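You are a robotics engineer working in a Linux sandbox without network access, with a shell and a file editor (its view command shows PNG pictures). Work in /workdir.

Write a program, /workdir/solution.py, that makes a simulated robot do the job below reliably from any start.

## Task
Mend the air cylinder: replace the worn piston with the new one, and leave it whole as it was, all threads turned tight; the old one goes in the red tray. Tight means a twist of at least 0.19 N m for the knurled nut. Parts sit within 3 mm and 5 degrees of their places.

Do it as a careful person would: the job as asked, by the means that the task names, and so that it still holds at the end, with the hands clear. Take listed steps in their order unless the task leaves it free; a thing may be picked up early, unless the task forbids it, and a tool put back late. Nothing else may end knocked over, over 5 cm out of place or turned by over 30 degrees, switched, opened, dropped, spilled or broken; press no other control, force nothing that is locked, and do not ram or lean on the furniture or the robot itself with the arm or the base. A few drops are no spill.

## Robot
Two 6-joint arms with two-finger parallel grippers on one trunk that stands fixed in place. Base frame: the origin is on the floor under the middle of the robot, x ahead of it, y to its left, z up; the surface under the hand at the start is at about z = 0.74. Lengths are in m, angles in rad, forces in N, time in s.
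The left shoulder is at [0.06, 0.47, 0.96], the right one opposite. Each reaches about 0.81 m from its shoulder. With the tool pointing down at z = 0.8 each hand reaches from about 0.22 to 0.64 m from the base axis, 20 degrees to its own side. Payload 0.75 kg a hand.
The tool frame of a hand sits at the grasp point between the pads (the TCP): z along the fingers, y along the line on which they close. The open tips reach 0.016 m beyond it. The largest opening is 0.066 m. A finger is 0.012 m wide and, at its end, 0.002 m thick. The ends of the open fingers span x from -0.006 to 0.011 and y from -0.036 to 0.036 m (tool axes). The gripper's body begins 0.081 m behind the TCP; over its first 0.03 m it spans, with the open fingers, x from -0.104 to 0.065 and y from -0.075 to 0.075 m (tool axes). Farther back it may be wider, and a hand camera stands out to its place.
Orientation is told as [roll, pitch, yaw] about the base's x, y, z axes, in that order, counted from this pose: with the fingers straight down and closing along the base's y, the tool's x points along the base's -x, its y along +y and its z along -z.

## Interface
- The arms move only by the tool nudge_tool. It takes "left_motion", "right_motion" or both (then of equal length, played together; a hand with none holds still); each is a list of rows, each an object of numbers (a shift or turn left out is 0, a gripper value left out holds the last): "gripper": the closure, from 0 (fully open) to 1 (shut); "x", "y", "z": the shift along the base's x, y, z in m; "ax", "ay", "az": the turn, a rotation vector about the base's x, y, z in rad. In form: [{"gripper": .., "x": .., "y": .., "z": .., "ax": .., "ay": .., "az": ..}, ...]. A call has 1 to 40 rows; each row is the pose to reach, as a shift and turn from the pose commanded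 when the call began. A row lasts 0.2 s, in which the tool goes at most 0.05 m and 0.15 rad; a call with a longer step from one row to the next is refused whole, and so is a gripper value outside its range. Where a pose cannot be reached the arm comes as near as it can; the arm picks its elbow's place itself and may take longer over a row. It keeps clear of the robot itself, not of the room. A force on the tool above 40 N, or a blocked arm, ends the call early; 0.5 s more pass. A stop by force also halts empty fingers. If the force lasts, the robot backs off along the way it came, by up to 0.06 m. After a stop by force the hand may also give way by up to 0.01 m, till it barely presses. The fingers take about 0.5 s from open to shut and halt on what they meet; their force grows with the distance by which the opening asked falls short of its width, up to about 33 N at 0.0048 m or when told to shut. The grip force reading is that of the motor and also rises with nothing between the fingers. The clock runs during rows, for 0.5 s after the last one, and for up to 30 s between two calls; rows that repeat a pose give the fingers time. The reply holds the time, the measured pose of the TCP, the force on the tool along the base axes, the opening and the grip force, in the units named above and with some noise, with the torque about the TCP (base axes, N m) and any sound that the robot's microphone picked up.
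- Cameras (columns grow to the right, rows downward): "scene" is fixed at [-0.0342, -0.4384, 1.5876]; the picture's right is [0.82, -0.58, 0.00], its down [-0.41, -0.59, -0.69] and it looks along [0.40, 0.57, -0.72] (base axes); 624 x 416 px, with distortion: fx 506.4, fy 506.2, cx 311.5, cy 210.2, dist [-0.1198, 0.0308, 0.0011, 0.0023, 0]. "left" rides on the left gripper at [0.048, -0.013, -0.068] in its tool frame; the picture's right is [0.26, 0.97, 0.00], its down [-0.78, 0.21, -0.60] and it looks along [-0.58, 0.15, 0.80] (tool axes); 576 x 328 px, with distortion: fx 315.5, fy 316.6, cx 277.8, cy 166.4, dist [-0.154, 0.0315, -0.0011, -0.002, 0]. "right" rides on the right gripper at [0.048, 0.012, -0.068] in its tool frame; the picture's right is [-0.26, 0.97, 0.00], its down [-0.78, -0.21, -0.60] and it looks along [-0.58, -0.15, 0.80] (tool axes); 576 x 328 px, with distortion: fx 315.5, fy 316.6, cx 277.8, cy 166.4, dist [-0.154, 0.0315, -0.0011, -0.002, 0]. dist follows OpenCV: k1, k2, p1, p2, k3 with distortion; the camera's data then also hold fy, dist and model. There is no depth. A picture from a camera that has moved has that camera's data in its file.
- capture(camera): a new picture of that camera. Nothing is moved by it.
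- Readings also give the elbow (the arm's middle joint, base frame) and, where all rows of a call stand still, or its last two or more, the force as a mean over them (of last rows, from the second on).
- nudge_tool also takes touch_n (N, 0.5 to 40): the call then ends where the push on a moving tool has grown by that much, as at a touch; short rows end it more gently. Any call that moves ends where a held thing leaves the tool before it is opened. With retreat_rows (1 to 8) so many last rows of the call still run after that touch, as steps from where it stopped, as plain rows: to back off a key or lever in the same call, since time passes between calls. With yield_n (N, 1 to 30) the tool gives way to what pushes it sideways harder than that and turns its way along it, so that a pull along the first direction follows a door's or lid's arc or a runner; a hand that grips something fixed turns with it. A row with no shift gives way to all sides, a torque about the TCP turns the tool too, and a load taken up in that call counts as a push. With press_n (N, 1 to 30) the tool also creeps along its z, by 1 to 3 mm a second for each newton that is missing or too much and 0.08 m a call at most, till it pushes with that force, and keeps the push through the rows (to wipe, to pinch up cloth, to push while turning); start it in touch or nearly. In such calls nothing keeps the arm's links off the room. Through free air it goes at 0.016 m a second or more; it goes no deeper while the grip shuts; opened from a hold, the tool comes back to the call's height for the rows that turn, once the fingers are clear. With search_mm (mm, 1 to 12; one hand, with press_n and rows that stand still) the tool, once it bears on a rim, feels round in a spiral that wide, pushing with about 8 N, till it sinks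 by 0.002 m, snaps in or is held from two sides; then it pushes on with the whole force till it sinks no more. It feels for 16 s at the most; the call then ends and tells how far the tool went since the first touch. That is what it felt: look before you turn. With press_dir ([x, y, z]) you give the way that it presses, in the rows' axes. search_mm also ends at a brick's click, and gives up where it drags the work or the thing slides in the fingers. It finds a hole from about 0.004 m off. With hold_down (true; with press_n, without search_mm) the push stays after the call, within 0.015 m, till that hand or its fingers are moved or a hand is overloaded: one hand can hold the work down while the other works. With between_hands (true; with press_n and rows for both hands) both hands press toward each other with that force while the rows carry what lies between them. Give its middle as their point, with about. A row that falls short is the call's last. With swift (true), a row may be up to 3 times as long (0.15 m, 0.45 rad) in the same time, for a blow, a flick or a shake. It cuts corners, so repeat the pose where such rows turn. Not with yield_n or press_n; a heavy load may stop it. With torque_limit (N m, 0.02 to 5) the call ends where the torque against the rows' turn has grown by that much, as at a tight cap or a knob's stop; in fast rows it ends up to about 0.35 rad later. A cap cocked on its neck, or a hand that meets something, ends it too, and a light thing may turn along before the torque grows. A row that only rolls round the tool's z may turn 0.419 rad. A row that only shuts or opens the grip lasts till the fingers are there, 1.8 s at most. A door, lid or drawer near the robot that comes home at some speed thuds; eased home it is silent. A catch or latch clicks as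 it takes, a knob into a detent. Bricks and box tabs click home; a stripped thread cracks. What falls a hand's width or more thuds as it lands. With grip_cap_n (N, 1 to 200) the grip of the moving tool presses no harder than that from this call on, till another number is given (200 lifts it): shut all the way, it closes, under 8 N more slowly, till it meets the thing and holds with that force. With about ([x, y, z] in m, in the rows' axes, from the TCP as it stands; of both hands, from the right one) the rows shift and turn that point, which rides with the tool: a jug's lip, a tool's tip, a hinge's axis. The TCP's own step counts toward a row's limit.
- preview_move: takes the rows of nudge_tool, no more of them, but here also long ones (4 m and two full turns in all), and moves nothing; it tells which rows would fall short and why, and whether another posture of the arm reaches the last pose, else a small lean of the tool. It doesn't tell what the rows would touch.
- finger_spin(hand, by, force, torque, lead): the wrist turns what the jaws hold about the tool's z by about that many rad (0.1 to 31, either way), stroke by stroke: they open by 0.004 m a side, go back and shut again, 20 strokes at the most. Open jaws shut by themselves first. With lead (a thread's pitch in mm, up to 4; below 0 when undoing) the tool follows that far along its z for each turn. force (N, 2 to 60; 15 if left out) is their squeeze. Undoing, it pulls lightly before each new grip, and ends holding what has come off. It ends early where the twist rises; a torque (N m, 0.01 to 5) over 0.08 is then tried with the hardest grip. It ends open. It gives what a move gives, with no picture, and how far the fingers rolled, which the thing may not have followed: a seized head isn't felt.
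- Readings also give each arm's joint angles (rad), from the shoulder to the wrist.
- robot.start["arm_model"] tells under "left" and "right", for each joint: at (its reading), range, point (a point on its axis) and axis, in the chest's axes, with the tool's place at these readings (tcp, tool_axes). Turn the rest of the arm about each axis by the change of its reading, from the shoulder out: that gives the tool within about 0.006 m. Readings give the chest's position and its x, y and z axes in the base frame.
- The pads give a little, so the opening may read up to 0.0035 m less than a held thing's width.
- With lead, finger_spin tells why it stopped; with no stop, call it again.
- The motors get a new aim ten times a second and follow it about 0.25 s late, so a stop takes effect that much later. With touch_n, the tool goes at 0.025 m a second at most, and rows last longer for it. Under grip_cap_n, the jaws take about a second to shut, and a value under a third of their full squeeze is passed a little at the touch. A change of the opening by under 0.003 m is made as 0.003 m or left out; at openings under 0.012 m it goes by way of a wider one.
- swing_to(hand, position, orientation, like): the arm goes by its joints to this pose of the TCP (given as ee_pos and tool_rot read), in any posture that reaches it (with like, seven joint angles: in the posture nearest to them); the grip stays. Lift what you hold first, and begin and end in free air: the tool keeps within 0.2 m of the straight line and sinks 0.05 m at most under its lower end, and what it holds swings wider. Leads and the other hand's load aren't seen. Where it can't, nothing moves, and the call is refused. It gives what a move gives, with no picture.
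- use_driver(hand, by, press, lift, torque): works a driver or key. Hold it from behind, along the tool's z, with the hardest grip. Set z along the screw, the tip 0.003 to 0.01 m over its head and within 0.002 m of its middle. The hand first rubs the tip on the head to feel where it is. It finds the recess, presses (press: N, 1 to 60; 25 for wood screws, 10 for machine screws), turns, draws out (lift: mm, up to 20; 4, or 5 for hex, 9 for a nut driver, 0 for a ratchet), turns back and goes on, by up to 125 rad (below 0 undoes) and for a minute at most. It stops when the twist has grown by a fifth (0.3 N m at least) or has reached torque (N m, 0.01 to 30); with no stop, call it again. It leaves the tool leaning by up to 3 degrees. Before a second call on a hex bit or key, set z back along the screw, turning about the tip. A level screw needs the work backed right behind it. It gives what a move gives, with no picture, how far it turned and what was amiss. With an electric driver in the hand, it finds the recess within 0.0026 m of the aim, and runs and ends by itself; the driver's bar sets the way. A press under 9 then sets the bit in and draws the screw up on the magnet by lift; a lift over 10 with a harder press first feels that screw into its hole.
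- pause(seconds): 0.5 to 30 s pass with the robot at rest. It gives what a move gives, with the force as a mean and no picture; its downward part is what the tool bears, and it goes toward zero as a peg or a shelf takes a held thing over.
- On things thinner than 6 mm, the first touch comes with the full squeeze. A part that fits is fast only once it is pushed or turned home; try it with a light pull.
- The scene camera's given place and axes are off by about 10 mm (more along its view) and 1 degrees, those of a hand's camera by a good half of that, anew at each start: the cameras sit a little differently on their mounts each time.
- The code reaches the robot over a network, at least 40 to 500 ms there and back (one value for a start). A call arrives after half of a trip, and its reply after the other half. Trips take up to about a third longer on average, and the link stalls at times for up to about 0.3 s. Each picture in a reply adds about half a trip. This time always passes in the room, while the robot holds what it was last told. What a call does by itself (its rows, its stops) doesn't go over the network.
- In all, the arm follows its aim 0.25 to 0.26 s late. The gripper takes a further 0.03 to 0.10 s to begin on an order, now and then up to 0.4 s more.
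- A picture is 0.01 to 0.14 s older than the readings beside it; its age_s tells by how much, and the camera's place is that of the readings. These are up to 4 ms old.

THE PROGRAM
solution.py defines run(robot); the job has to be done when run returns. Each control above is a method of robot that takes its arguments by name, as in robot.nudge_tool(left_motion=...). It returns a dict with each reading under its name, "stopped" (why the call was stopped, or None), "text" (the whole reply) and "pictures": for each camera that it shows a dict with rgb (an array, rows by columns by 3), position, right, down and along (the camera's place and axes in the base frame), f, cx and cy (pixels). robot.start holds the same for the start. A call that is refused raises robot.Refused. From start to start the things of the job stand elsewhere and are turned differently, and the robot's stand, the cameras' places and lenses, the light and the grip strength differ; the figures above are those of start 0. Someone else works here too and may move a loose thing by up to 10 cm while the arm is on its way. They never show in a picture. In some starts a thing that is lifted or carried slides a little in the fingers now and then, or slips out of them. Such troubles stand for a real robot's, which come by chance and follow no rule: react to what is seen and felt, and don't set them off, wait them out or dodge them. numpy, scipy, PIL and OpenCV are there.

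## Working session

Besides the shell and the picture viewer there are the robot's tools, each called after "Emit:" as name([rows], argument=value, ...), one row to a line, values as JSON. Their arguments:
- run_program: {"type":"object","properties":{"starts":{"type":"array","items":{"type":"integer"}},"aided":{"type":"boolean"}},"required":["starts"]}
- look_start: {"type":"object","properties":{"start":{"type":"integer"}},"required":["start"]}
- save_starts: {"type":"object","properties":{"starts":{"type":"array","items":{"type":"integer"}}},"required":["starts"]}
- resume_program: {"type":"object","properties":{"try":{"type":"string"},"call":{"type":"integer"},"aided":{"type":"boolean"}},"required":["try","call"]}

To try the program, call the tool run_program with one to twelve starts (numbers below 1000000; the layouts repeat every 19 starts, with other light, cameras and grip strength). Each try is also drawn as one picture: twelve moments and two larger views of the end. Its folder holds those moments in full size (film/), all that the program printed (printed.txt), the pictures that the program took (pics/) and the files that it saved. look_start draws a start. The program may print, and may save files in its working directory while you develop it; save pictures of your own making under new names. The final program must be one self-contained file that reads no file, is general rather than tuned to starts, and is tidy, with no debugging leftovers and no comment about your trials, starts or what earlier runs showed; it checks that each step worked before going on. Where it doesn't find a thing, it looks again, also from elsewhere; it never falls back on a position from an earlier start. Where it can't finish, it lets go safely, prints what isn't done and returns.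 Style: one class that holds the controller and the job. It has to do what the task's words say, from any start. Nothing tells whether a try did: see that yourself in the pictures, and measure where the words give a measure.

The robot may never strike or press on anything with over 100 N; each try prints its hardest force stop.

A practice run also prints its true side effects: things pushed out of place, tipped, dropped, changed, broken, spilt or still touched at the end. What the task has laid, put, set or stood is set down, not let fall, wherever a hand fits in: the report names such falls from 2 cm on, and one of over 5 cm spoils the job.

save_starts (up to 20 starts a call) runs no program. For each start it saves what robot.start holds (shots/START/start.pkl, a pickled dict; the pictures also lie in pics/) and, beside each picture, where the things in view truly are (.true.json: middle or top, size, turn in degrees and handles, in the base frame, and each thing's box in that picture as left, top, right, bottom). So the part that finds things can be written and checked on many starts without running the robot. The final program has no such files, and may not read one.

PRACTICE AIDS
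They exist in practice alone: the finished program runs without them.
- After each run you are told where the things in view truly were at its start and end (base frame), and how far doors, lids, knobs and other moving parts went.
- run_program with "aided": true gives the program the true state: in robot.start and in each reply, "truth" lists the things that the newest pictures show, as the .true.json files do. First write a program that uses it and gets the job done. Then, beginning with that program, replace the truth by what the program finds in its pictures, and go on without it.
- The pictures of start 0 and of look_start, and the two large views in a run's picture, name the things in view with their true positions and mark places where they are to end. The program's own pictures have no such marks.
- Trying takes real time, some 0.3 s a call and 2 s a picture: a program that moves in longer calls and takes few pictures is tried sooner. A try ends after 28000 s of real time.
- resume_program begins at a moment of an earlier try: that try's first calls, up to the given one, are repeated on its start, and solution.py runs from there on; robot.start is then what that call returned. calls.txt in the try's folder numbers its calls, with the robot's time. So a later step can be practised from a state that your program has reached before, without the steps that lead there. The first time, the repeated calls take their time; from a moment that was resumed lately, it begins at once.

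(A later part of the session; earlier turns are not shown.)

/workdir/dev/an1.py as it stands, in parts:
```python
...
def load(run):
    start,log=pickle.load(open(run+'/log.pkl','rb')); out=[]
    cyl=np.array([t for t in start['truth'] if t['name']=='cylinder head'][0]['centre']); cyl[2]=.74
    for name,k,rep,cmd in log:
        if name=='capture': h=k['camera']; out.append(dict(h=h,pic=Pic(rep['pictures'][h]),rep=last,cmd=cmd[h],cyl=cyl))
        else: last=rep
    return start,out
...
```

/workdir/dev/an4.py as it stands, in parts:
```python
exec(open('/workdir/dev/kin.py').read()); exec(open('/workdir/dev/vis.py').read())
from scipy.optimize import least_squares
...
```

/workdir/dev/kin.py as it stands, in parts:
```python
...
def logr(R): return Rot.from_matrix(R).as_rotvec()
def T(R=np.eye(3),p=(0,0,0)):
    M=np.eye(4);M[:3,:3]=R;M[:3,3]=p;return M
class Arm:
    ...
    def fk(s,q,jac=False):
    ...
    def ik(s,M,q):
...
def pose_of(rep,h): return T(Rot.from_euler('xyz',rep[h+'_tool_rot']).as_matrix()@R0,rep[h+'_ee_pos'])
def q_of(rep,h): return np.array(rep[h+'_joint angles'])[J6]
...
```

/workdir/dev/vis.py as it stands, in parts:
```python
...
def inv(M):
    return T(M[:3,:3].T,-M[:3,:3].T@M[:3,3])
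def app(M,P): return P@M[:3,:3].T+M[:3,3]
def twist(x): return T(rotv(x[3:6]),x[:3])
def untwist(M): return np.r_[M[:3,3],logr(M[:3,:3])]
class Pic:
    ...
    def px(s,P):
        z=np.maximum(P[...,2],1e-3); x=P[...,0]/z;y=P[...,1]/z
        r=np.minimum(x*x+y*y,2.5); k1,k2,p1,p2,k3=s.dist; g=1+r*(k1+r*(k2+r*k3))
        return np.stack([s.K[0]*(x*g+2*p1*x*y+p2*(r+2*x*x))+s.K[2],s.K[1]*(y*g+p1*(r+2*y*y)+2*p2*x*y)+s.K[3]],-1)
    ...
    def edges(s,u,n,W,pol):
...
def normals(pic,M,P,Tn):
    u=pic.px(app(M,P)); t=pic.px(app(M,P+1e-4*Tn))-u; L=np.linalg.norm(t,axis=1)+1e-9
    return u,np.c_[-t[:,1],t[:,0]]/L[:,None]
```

View /tmp/a.png

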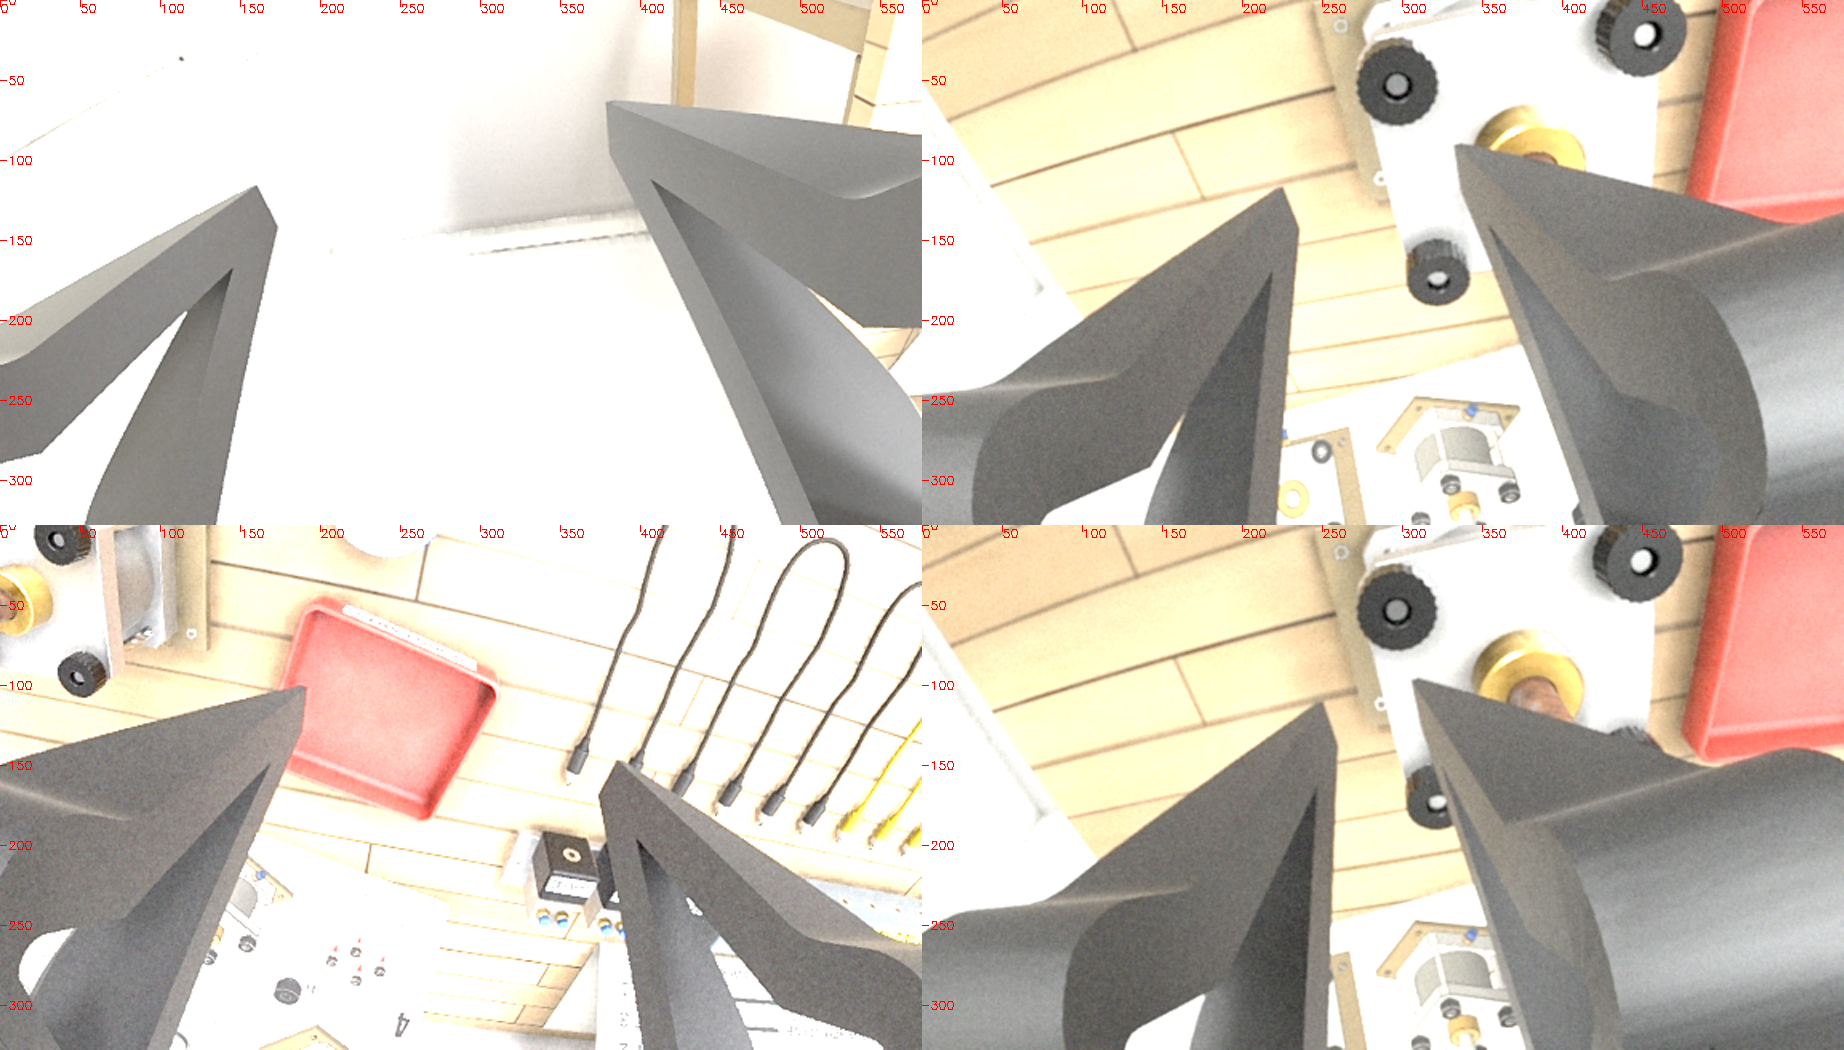

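```bash
cd /workdir && cat > dev/an5.py <<'EOF'
exec(open('/workdir/dev/kin.py').read()); exec(open('/workdir/dev/vis.py').read())
from scipy.optimize import least_squares
V=pickle.load(open('/tmp/V.pkl','rb'))
HE={}
for run in sorted(set(v['run'] for v in V)):
    start,log=pickle.load(open(run+'/log.pkl','rb'))
    for h in('right','left'):
        W=[v for v in V if v['run']==run and v['h']==h]; A=Arm(start,h)
        X0=twist(np.array([untwist(inv(pose_of(v['rep'],h))@v['cam']) for v in W]).mean(0))
        Q=np.array([A.ik(pose_of(v['rep'],h),q_of(v['rep'],h))[0] for v in W])
        cams=[T(p=v['cyl'])@inv(v['M']) for v in W]
        def res(x):
            r=[]
            for q,Cm in zip(Q,cams):
                E=A.fk(q+x[:6])@X0@twist(x[6:12])@inv(X0); F=Cm@inv(X0); E[:3,3]+=x[12:15]
                r.append(np.r_[E[:3,3]-F[:3,3],0.2*logr(E[:3,:3]@F[:3,:3].T)])
            return np.r_[np.ravel(r),x*0.002,x[1:3]*.1]
        s=least_squares(res,np.zeros(15)); 
        pics=[(rep['pictures'][h],0.066) for n,k,rep,c in log if n=='capture' and k['camera']==h][:6]
        HE[run,h]=(X0@twist(s.x[6:12]),pics,X0)
_,log=None,pickle.load(open('runs/002_start0/log.pkl','rb'))
caps=[rep['pictures']['right'] for n,k,rep in log if n=='capture']
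HE['runs/003_start0','right'][1].extend(zip(caps[-5:-2],(0.0499,0.0329,0.017)))
pickle.dump(HE,open('/tmp/HE.pkl','wb'))
EOF
python3 dev/an5.py; cat > dev/an6.py <<'EOF'
exec(open('/workdir/dev/kin.py').read()); exec(open('/workdir/dev/vis.py').read())
from scipy.optimize import least_squares
HE=pickle.load(open('/tmp/HE.pkl','rb'))
X,pics,_=HE['runs/003_start0','right']; p=Pic(pics[0][0])
def tri(obs):
    def res(P): return np.ravel([p.px(app(inv(X),np.array([P[0],sg*(w/2+P[1]),P[2]])))-u for sg,w,u in obs])
    s=least_squares(res,[0,0,.01]); return s.x,s.fun
print(tri([(-1,.0329,(225,117)),(1,.0329,(334,90)),(-1,.017,(251,111)),(1,.017,(308,96)),(-1,.066,(176,129)),(1,.066,(389,78))]))
print(tri([(-1,.0329,(235,142)),(1,.0329,(337,116)),(-1,.017,(260,138)),(-1,.066,(188,153)),(1,.066,(390,107))]))
def fing(g,w):
    P=[];Tn=[]
    for sg in(-1,1):
        a=np.array([g[0],g[1],.016]); a2=np.array([g[2],0,.016]); b=np.array([g[3],0,g[4]])
        segs=[(a,a+[g[5],g[6],-.025],.1,1,14),(b,a2,.2,.8,6),(b+[g[7],g[8],-.05],b,0,.95,20)]
        for s,e,f0,f1,n in segs:
            s=(s+[0,w/2,0])*[1,sg,1];e=(e+[0,w/2,0])*[1,sg,1]
            f=np.linspace(f0,f1,n)[:,None]; P.append(s+f*(e-s)); Tn.append(np.tile(sg*(e-s)/np.linalg.norm(e-s),(n,1)))
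    return np.concatenate(P),np.concatenate(Tn)
g=np.array([.005,.001,.005,-.005,.016,.009,.012,-.016,0])
keys=list(HE); dx=np.zeros((len(keys),6))
PP={k:[(Pic(a),w) for a,w in HE[k][1]] for k in keys}
for W in (20,14,10,6,4,3,2,2):
    obs=[]
    for i,k in enumerate(keys):
        for pic,w in PP[k]:
            M=inv(twist(dx[i])@HE[k][0]); P,Tn=fing(g,w); u,n=normals(pic,M,P,Tn)
            off,gr=pic.edges(u,n,W,np.ones(len(u))); ok=(gr>3)&(u[:,1]<322)&(u[:,0]>5)&(u[:,0]<570)
            obs.append((i,k,pic,w,u+off[:,None]*n,n,ok))
    def res(x):
        r=[]
        for i,k,pic,w,u,n,ok in obs:
            r.append(((pic.px(app(inv(twist(x[9+6*i:15+6*i])@HE[k][0]),fing(x[:9],w)[0]))-u)*n).sum(1)[ok])
        return np.r_[np.concatenate(r),(x[9:].reshape(-1,6)/[.0002,.0002,.003,.002,.002,.05]).ravel()*.7,x[8]*1e4,(x[4]-.016)*1e3]
    s=least_squares(res,np.r_[g,dx.ravel()],loss='cauchy',f_scale=W/4,x_scale=1e-3,max_nfev=8); g=s.x[:9];dx=s.x[9:].reshape(-1,6)
    print(W,g*1e3,np.median(np.abs(s.fun)))
print(dx*1e3)
for i,k in enumerate(keys): print(k,untwist(inv(HE[k][2])@twist(dx[i])@HE[k][0])*1e3)
ims=[]
for i,j in((0,0),(0,7),(1,0),(5,0)):
    pic,w=PP[keys[i]][j]; u=pic.px(app(inv(twist(dx[i])@HE[keys[i]][0]),fing(g,w)[0]))
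    im=cv2.resize((255*(pic.rgb/255.)**.7).astype(np.uint8),None,fx=1.6,fy=1.6,interpolation=cv2.INTER_CUBIC)
    for q in u: cv2.circle(im,tuple(np.round((q+.5)*1.6-.5).astype(int)),1,(0,255,0),-1)
    ims.append(im)
cv2.imwrite('/tmp/a.png',np.vstack([np.hstack(ims[:2]),np.hstack(ims[2:])])[...,::-1])
EOF
time python3 dev/an6.py
```

```text
(array([0.0073, 0.0008, 0.018 ]), array([-0.6109, -0.4745, -0.3377,  0.719 , -2.3152, -0.4138, -0.2804,  0.6341,  0.3699, -0.3937, -1.0628,  0.7819]))
(array([-0.0016,  0.0003,  0.0168]), array([-0.3016, -0.3231,  0.0208,  2.6607, -1.7824, -1.7082,  0.0213, -0.4676, -0.7886,  0.3403]))
20 [  7.5288   3.4371   5.3023  -5.4566  17.1772   5.7414  12.5596 -15.4242   0.2085] 4.484899783801783
14 [  4.944   15.6398  42.5728  -6.8714  17.4158   9.2595  -1.4642 -12.3367   0.1484] 3.910806614950851
10 [  5.5957  19.3127   3.7691  -5.4841  24.0202   8.3435   0.2531 -13.9242   0.2927] 3.2500224615749342
6 [  6.3004  18.8469   6.3178  -5.406   26.1219   8.5898  -0.9615 -13.0066  -0.0296] 2.044785937424936
4 [  6.4973  17.1638   7.0836  -5.7429  26.3317   8.5581  -0.1843 -13.1586   0.0567] 1.4034267885704483
3 [  6.0722  16.3817   5.6364  -6.0516  25.168    8.4441  -0.4963 -13.018    0.0137] 1.0930980857286126
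2 [  5.9069  16.0988   4.6984  -6.101   24.7693   8.2783  -1.0768 -13.1977   0.0133] 0.7859434926136928
2 [  6.4674  14.389    5.6201  -6.3755  25.1333   8.2435  -0.7894 -12.8459  -0.0029] 0.7792151004373926
[[  -0.7523   -0.5633   -1.5715    0.1612    0.0375   12.2893]
 [  -1.9537    0.1472    2.0409   41.6587 -175.4942   36.6865]
 [   0.9592    0.4489    0.8149   -0.2657   75.4168   10.8426]
 [   0.0332    0.646    -0.6497   -3.6234   -0.0647   -5.9375]
 [  -0.0108   -1.2095   -4.0447   -0.2055   98.2916  -65.0121]
 [  -3.9341   -0.5485    3.5604   -0.3669  -58.3232  -45.7861]]
('runs/003_start0', 'right') [-2.7838  2.8882 -2.8004 -4.6566  8.7615  8.7724]
('runs/003_start0', 'left') [   9.985    -5.0811   20.2762 -168.7951  -99.0601   -9.8873]
('runs/003_start4', 'right') [  2.5729   1.7567   1.1341  69.9838  -6.5827 -21.239 ]
('runs/003_start4', 'left') [-1.5113 -3.4888 -9.6591  1.2201 -6.2679 23.2577]
('runs/003_start6', 'right') [  1.3416   8.8842  -0.1606  85.9559  29.3842 -68.8999]
('runs/003_start6', 'left') [ -1.6314  -1.2077   9.7275 -54.2614  -3.8327 -15.4566]
real	0m45.094s
user	0m45.825s
sys	0m4.542s
```

View /tmp/a.png

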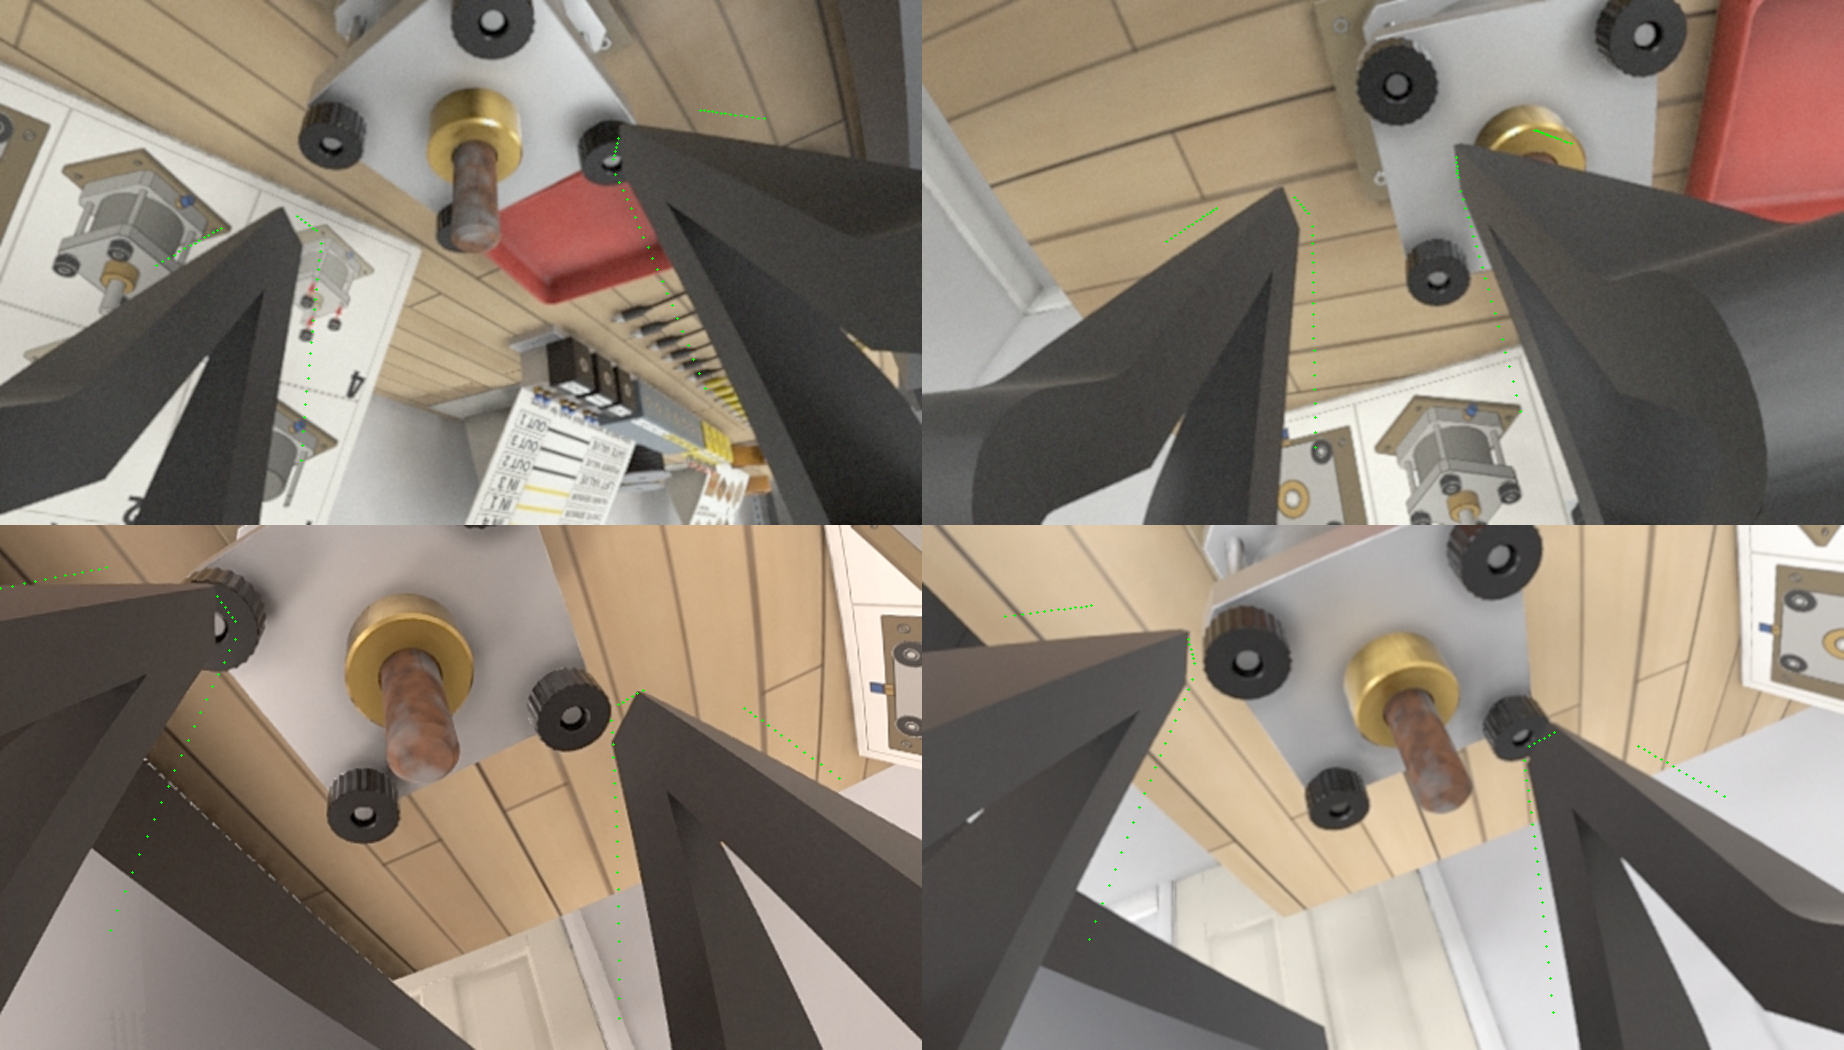

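```bash
cd /workdir && python3 - <<'EOF'
s=open('dev/an6.py').read()
s=s.replace("np.tile(sg*(e-s)","np.tile(-sg*(e-s)")
s=s.replace("g=np.array([.005,.001,.005,-.005,.016,.009,.012,-.016,0])","print(tri([(-1,.0329,(100,200)),(1,.0329,(500,129)),(-1,.017,(120,203)),(1,.017,(450,136))]));g=np.array([.0075,.001,.007,-.002,.016,.006,.014,-.014,0])")
s=s.replace("(20,14,10,6,4,3,2,2)","(24,18,12,8,4,3,2,2)")
s=s.replace("loss='cauchy',f_scale=W/4","loss='soft_l1',f_scale=W/6").replace(".05]).ravel()*.7",".05]).ravel()*(3 if W>5 else 1)")
s=s.replace("[.0002,.0002,.003,.002,.002,","[.0002,.0002,.003,.002,.002,").replace("pics[0][0])","pics[0][0])")
open('dev/an6.py','w').write(s)
s=open('dev/an5.py').read()
s=s.replace("==h][:6]","==h]; pics=[(dict(pics[0][0],rgb=np.median([p['rgb'] for p,w in pics],0).astype(np.uint8)),0.066)]")
open('dev/an5.py','w').write(s)
EOF
sed -i 's/for i,j in((0,0),(0,7),(1,0),(5,0))/for i,j in((0,0),(0,2),(1,0),(5,0))/' dev/an6.py; python3 dev/an5.py; time python3 dev/an6.py
```

```text
(array([0.0073, 0.0008, 0.018 ]), array([-0.6109, -0.4745, -0.3377,  0.719 , -2.3152, -0.4138, -0.2804,  0.6341,  0.3699, -0.3937, -1.0628,  0.7819]))
(array([-0.0016,  0.0003,  0.0168]), array([-0.3016, -0.3231,  0.0208,  2.6607, -1.7824, -1.7082,  0.0213, -0.4676, -0.7886,  0.3403]))
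(array([ 0.009 ,  0.029 , -0.0174]), array([-3.9116,  8.4067, -8.6544, -3.4682,  3.2103, -0.1446,  5.481 , -2.7645]))
24 [  8.2115   2.4212   9.0624  -1.572   15.9993   4.9408  10.0394 -16.7366   4.0096] 0.23360272102282525
18 [  8.2367   2.0261   2.4859  -1.639   16.2659   4.9453  10.9158 -17.2008   4.5254] 0.1649216977258232
12 [  8.2603   2.0477   4.5366  -1.6755  16.3765   4.9358  11.0041 -17.5773   4.7571] 0.12164439785986389
8 [  8.2773   1.9431   6.3471  -1.6846  16.3528   4.9457  11.0537 -17.7335   4.8384] 0.10617484441942886
4 [  8.2314   1.9351   6.0458  -1.6864  16.1321   5.0082  10.8084 -17.8332   4.888 ] 0.08302509686086262
3 [  8.2353   1.9317   5.8603  -1.6914  16.1397   4.9939  10.8432 -17.853    4.8999] 0.08123116224328275
2 [  8.2179   1.9596   6.0228  -1.6918  16.123    5.0083  10.8114 -17.8869   4.9177] 0.08171327933994035
2 [  8.2166   1.9585   6.0841  -1.6908  16.1235   5.0095  10.8147 -17.9033   4.9233] 0.08272091998781965
[[  0.054   -0.0066  -0.2145   1.6975   0.7907   5.3119]
 [  0.0647  -0.2947   0.8038  -0.6333  -1.4541 -10.2455]
 [ -0.0635  -0.0615  -0.1205   0.2761   0.0696  18.0152]
 [  0.0465  -0.085   -0.8962  -0.0492   0.0848 -25.7009]
 [ -0.0237  -0.0673  -0.3552   0.6265   0.0823   6.1409]
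 [ -0.1193  -0.0085  -0.4609  -0.3797  -0.1878 -38.1135]]
('runs/003_start0', 'right') [-2.6767  1.3871 -2.2519 -4.2777 11.5892  2.179 ]
('runs/003_start0', 'left') [  3.6863   4.5799  17.617  -10.7373  -3.5124   3.1236]
('runs/003_start4', 'right') [ 1.4835 -2.7675  0.954  -3.234   3.4317 -4.8784]
('runs/003_start4', 'left') [-3.1023 -3.3546 -9.9528  2.2925  2.7535  5.3453]
('runs/003_start6', 'right') [ 4.0747 -0.9276  2.4144 -9.4946  6.1017  2.2037]
('runs/003_start6', 'left') [-0.6715  2.7876  4.4707  2.1903  2.7242 -1.0204]
real	0m11.106s
user	0m14.679s
sys	0m0.651s
```

View /tmp/a.png

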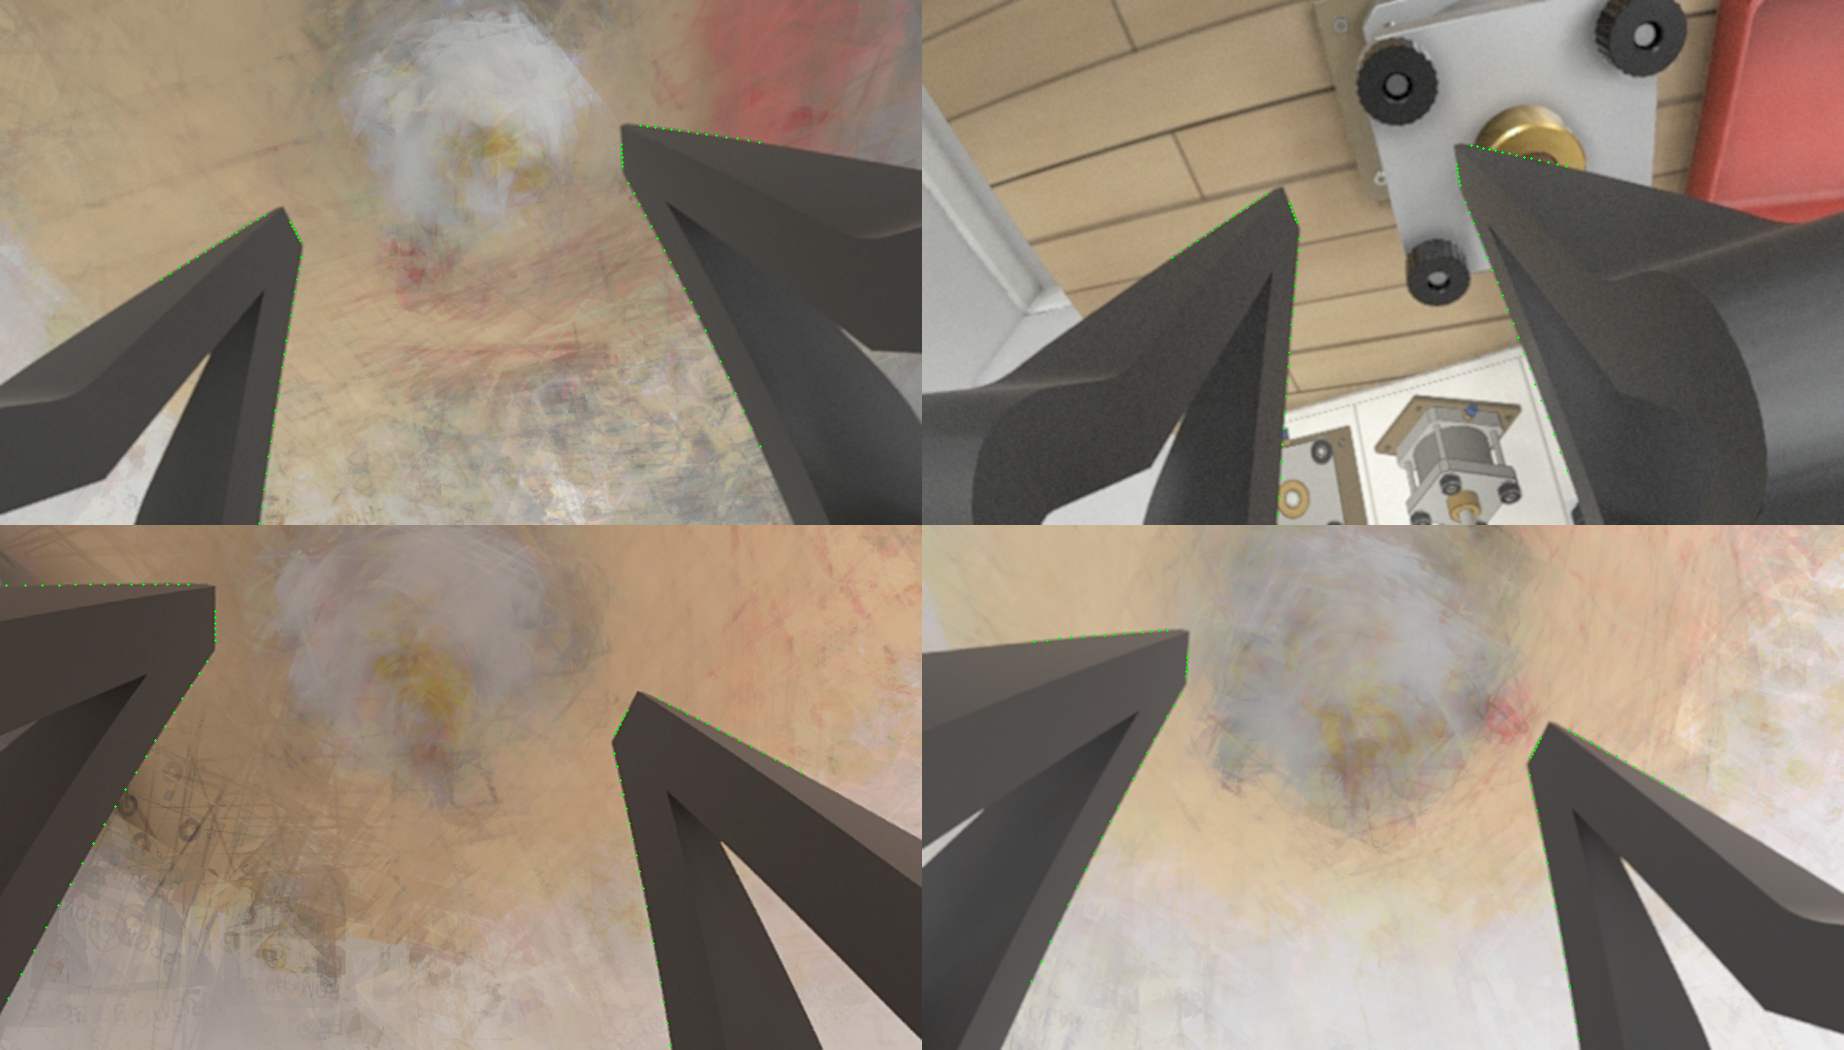

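```bash
cd /workdir && cat > dev/an7.py <<'EOF'
exec(open('/workdir/dev/kin.py').read())
import glob,cv2
W=np.full((900,1800,3),255,np.uint8)
cols=[(255,0,0),(0,160,0),(0,0,255)]
for ri,run in enumerate(sorted(glob.glob('runs/003*'))):
    start,log=pickle.load(open(run+'/log.pkl','rb'))
    for h in('right','left'):
        A=Arm(start,h); Q=[];QC=[];RQ=[]
        for n,k,rep,cmd in log:
            if h+'_motion' in k:
                q=A.ik(pose_of(rep,h),q_of(rep,h))[0]; Q.append(q); QC.append(A.ik(cmd[h],q)[0]); RQ.append(q_of(rep,h))
        Q=np.array(Q);QC=np.array(QC);D=(QC-Q)[1:];M=np.diff(Q,axis=0)
        print(run,h)
        for j in range(6):
            out=[]
            for lo,hi in((.03,9),(.004,.03),(-.03,-.004),(-9,-.03)):
                m=(M[:,j]>lo)&(M[:,j]<hi); out.append('%6.1f+-%3.1f(%2d)'%(D[m,j].mean()*1e3,D[m,j].std()*1e3,m.sum()) if m.sum() else ' '*15)
            print('   ',j,*out)
            for m,d in zip(M[:,j],D[:,j]):
                cv2.circle(W,(int(j%3*600+300+np.sign(m)*np.abs(m)**.5*300),int(j//3*450+(150 if j==1 else 225)-d*(6000 if j==1 else 8000)-(100 if j==1 else 0))),3,cols[ri],-1 if h=='right' else 1)
cv2.imwrite('/tmp/a.png',W)
EOF
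python3 dev/an7.py
```

```text
runs/003_start0 right
    0    1.5+-1.9( 9)    2.4+-1.6(10)   -1.5+-3.0(11)   -2.3+-2.0(10)
    1   -8.4+-2.8(10)   -5.7+-7.7( 3)  -33.4+-0.8( 6)  -25.8+-9.0(13)
    2   -3.1+-5.7(15)   -6.4+-4.8( 8)  -15.4+-2.2( 7)  -11.6+-5.2(10)
    3    0.3+-3.2(12)    3.1+-2.7( 9)   -0.3+-1.9(10)   -1.9+-3.2(10)
    4    0.3+-4.5(10)    1.0+-3.2( 7)   -2.5+-3.0( 7)   -1.1+-5.8(15)
    5    4.0+-3.7(13)    0.7+-1.7( 6)   -1.7+-3.2( 9)   -2.8+-4.1(13)
runs/003_start0 left
    0    2.6+-1.3(11)    2.3+-0.4( 2)   -1.0+-4.0( 3)   -1.8+-2.8( 9)
    1   -8.9+-3.9( 8)   -6.9+-0.0( 1)                  -31.8+-5.8(14)
    2    0.4+-6.1(14)                  -16.3+-0.7( 2)  -12.1+-6.1(10)
    3    2.3+-3.4(12)   -2.3+-0.4( 2)   -2.4+-3.1( 5)   -1.4+-1.8( 7)
    4   -0.2+-3.8(12)                   -0.7+-0.0( 1)   -4.4+-5.2(13)
    5    2.5+-4.1(13)                                   -3.8+-3.5(13)
runs/003_start4 right
    0    1.3+-1.3( 9)    0.7+-1.6(11)   -1.2+-1.0(10)   -1.1+-1.8(12)
    1   -6.5+-3.4(10)   -6.9+-1.2( 4)  -28.0+-11.5( 9)  -31.8+-7.8( 9)
    2   -2.2+-7.5(11)   -1.9+-7.1( 8)  -14.2+-5.3( 5)  -17.6+-7.8(12)
    3    2.5+-2.8(11)    3.8+-2.2( 9)   -2.5+-1.5( 7)   -2.3+-2.6(12)
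    4    4.6+-5.4(13)    2.0+-2.7( 9)   -4.0+-4.6( 6)   -3.3+-5.9(12)
    5    3.1+-3.5(12)    0.2+-3.4( 7)   -4.0+-2.6( 9)   -4.2+-3.4(14)
runs/003_start4 left
    0    1.6+-1.7(10)    0.0+-2.2( 3)   -1.8+-0.5( 2)   -1.1+-1.8( 8)
    1   -5.8+-4.1(11)   -6.9+-0.1( 2)  -25.1+-7.6( 2)  -28.5+-9.5(10)
    2   -3.0+-2.6(10)   -9.2+-0.0( 1)                  -16.0+-5.9(15)
    3    2.1+-1.7(10)   -2.0+-3.3( 3)   -1.4+-3.6( 2)   -3.3+-3.4(11)
    4    4.5+-4.5(15)    4.6+-0.0( 1)    1.3+-1.1( 2)   -1.6+-2.7( 8)
    5    4.8+-3.3(11)                                   -3.1+-2.2(15)
runs/003_start6 right
    0    1.3+-1.8( 8)    2.1+-2.0( 9)   -2.7+-2.4(10)   -2.6+-1.5( 9)
    1   -6.9+-4.1( 9)   -6.8+-1.2( 4)  -29.3+-10.8( 7)  -32.9+-7.2(13)
    2   -2.6+-5.5(14)   -2.1+-8.6( 8)  -11.7+-3.2( 5)  -16.5+-6.9(11)
    3    3.1+-3.6(10)    2.9+-2.9(11)    0.1+-1.7(11)   -3.1+-2.8( 8)
    4    4.6+-4.5(12)    3.7+-1.3( 8)   -5.8+-4.7( 6)   -2.3+-5.1(14)
    5    2.9+-2.7(14)    4.7+-4.0( 5)   -4.1+-2.3( 8)   -4.0+-3.7(12)
runs/003_start6 left
    0    1.5+-1.2( 7)    2.3+-0.7( 5)   -2.0+-0.9( 5)   -2.9+-0.7( 7)
    1   -6.6+-2.7( 8)   -6.0+-1.3( 2)  -20.3+-14.5( 2)  -32.1+-8.8(14)
    2   -2.2+-4.2(14)  -12.7+-0.0( 1)                  -14.9+-5.0(11)
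    3    2.0+-3.5(12)                   -0.0+-2.4( 2)   -1.7+-3.3(11)
    4    2.5+-5.1(12)    1.8+-0.0( 1)                   -2.4+-4.2(12)
    5    2.6+-3.5(13)                                   -2.5+-2.8(13)
```

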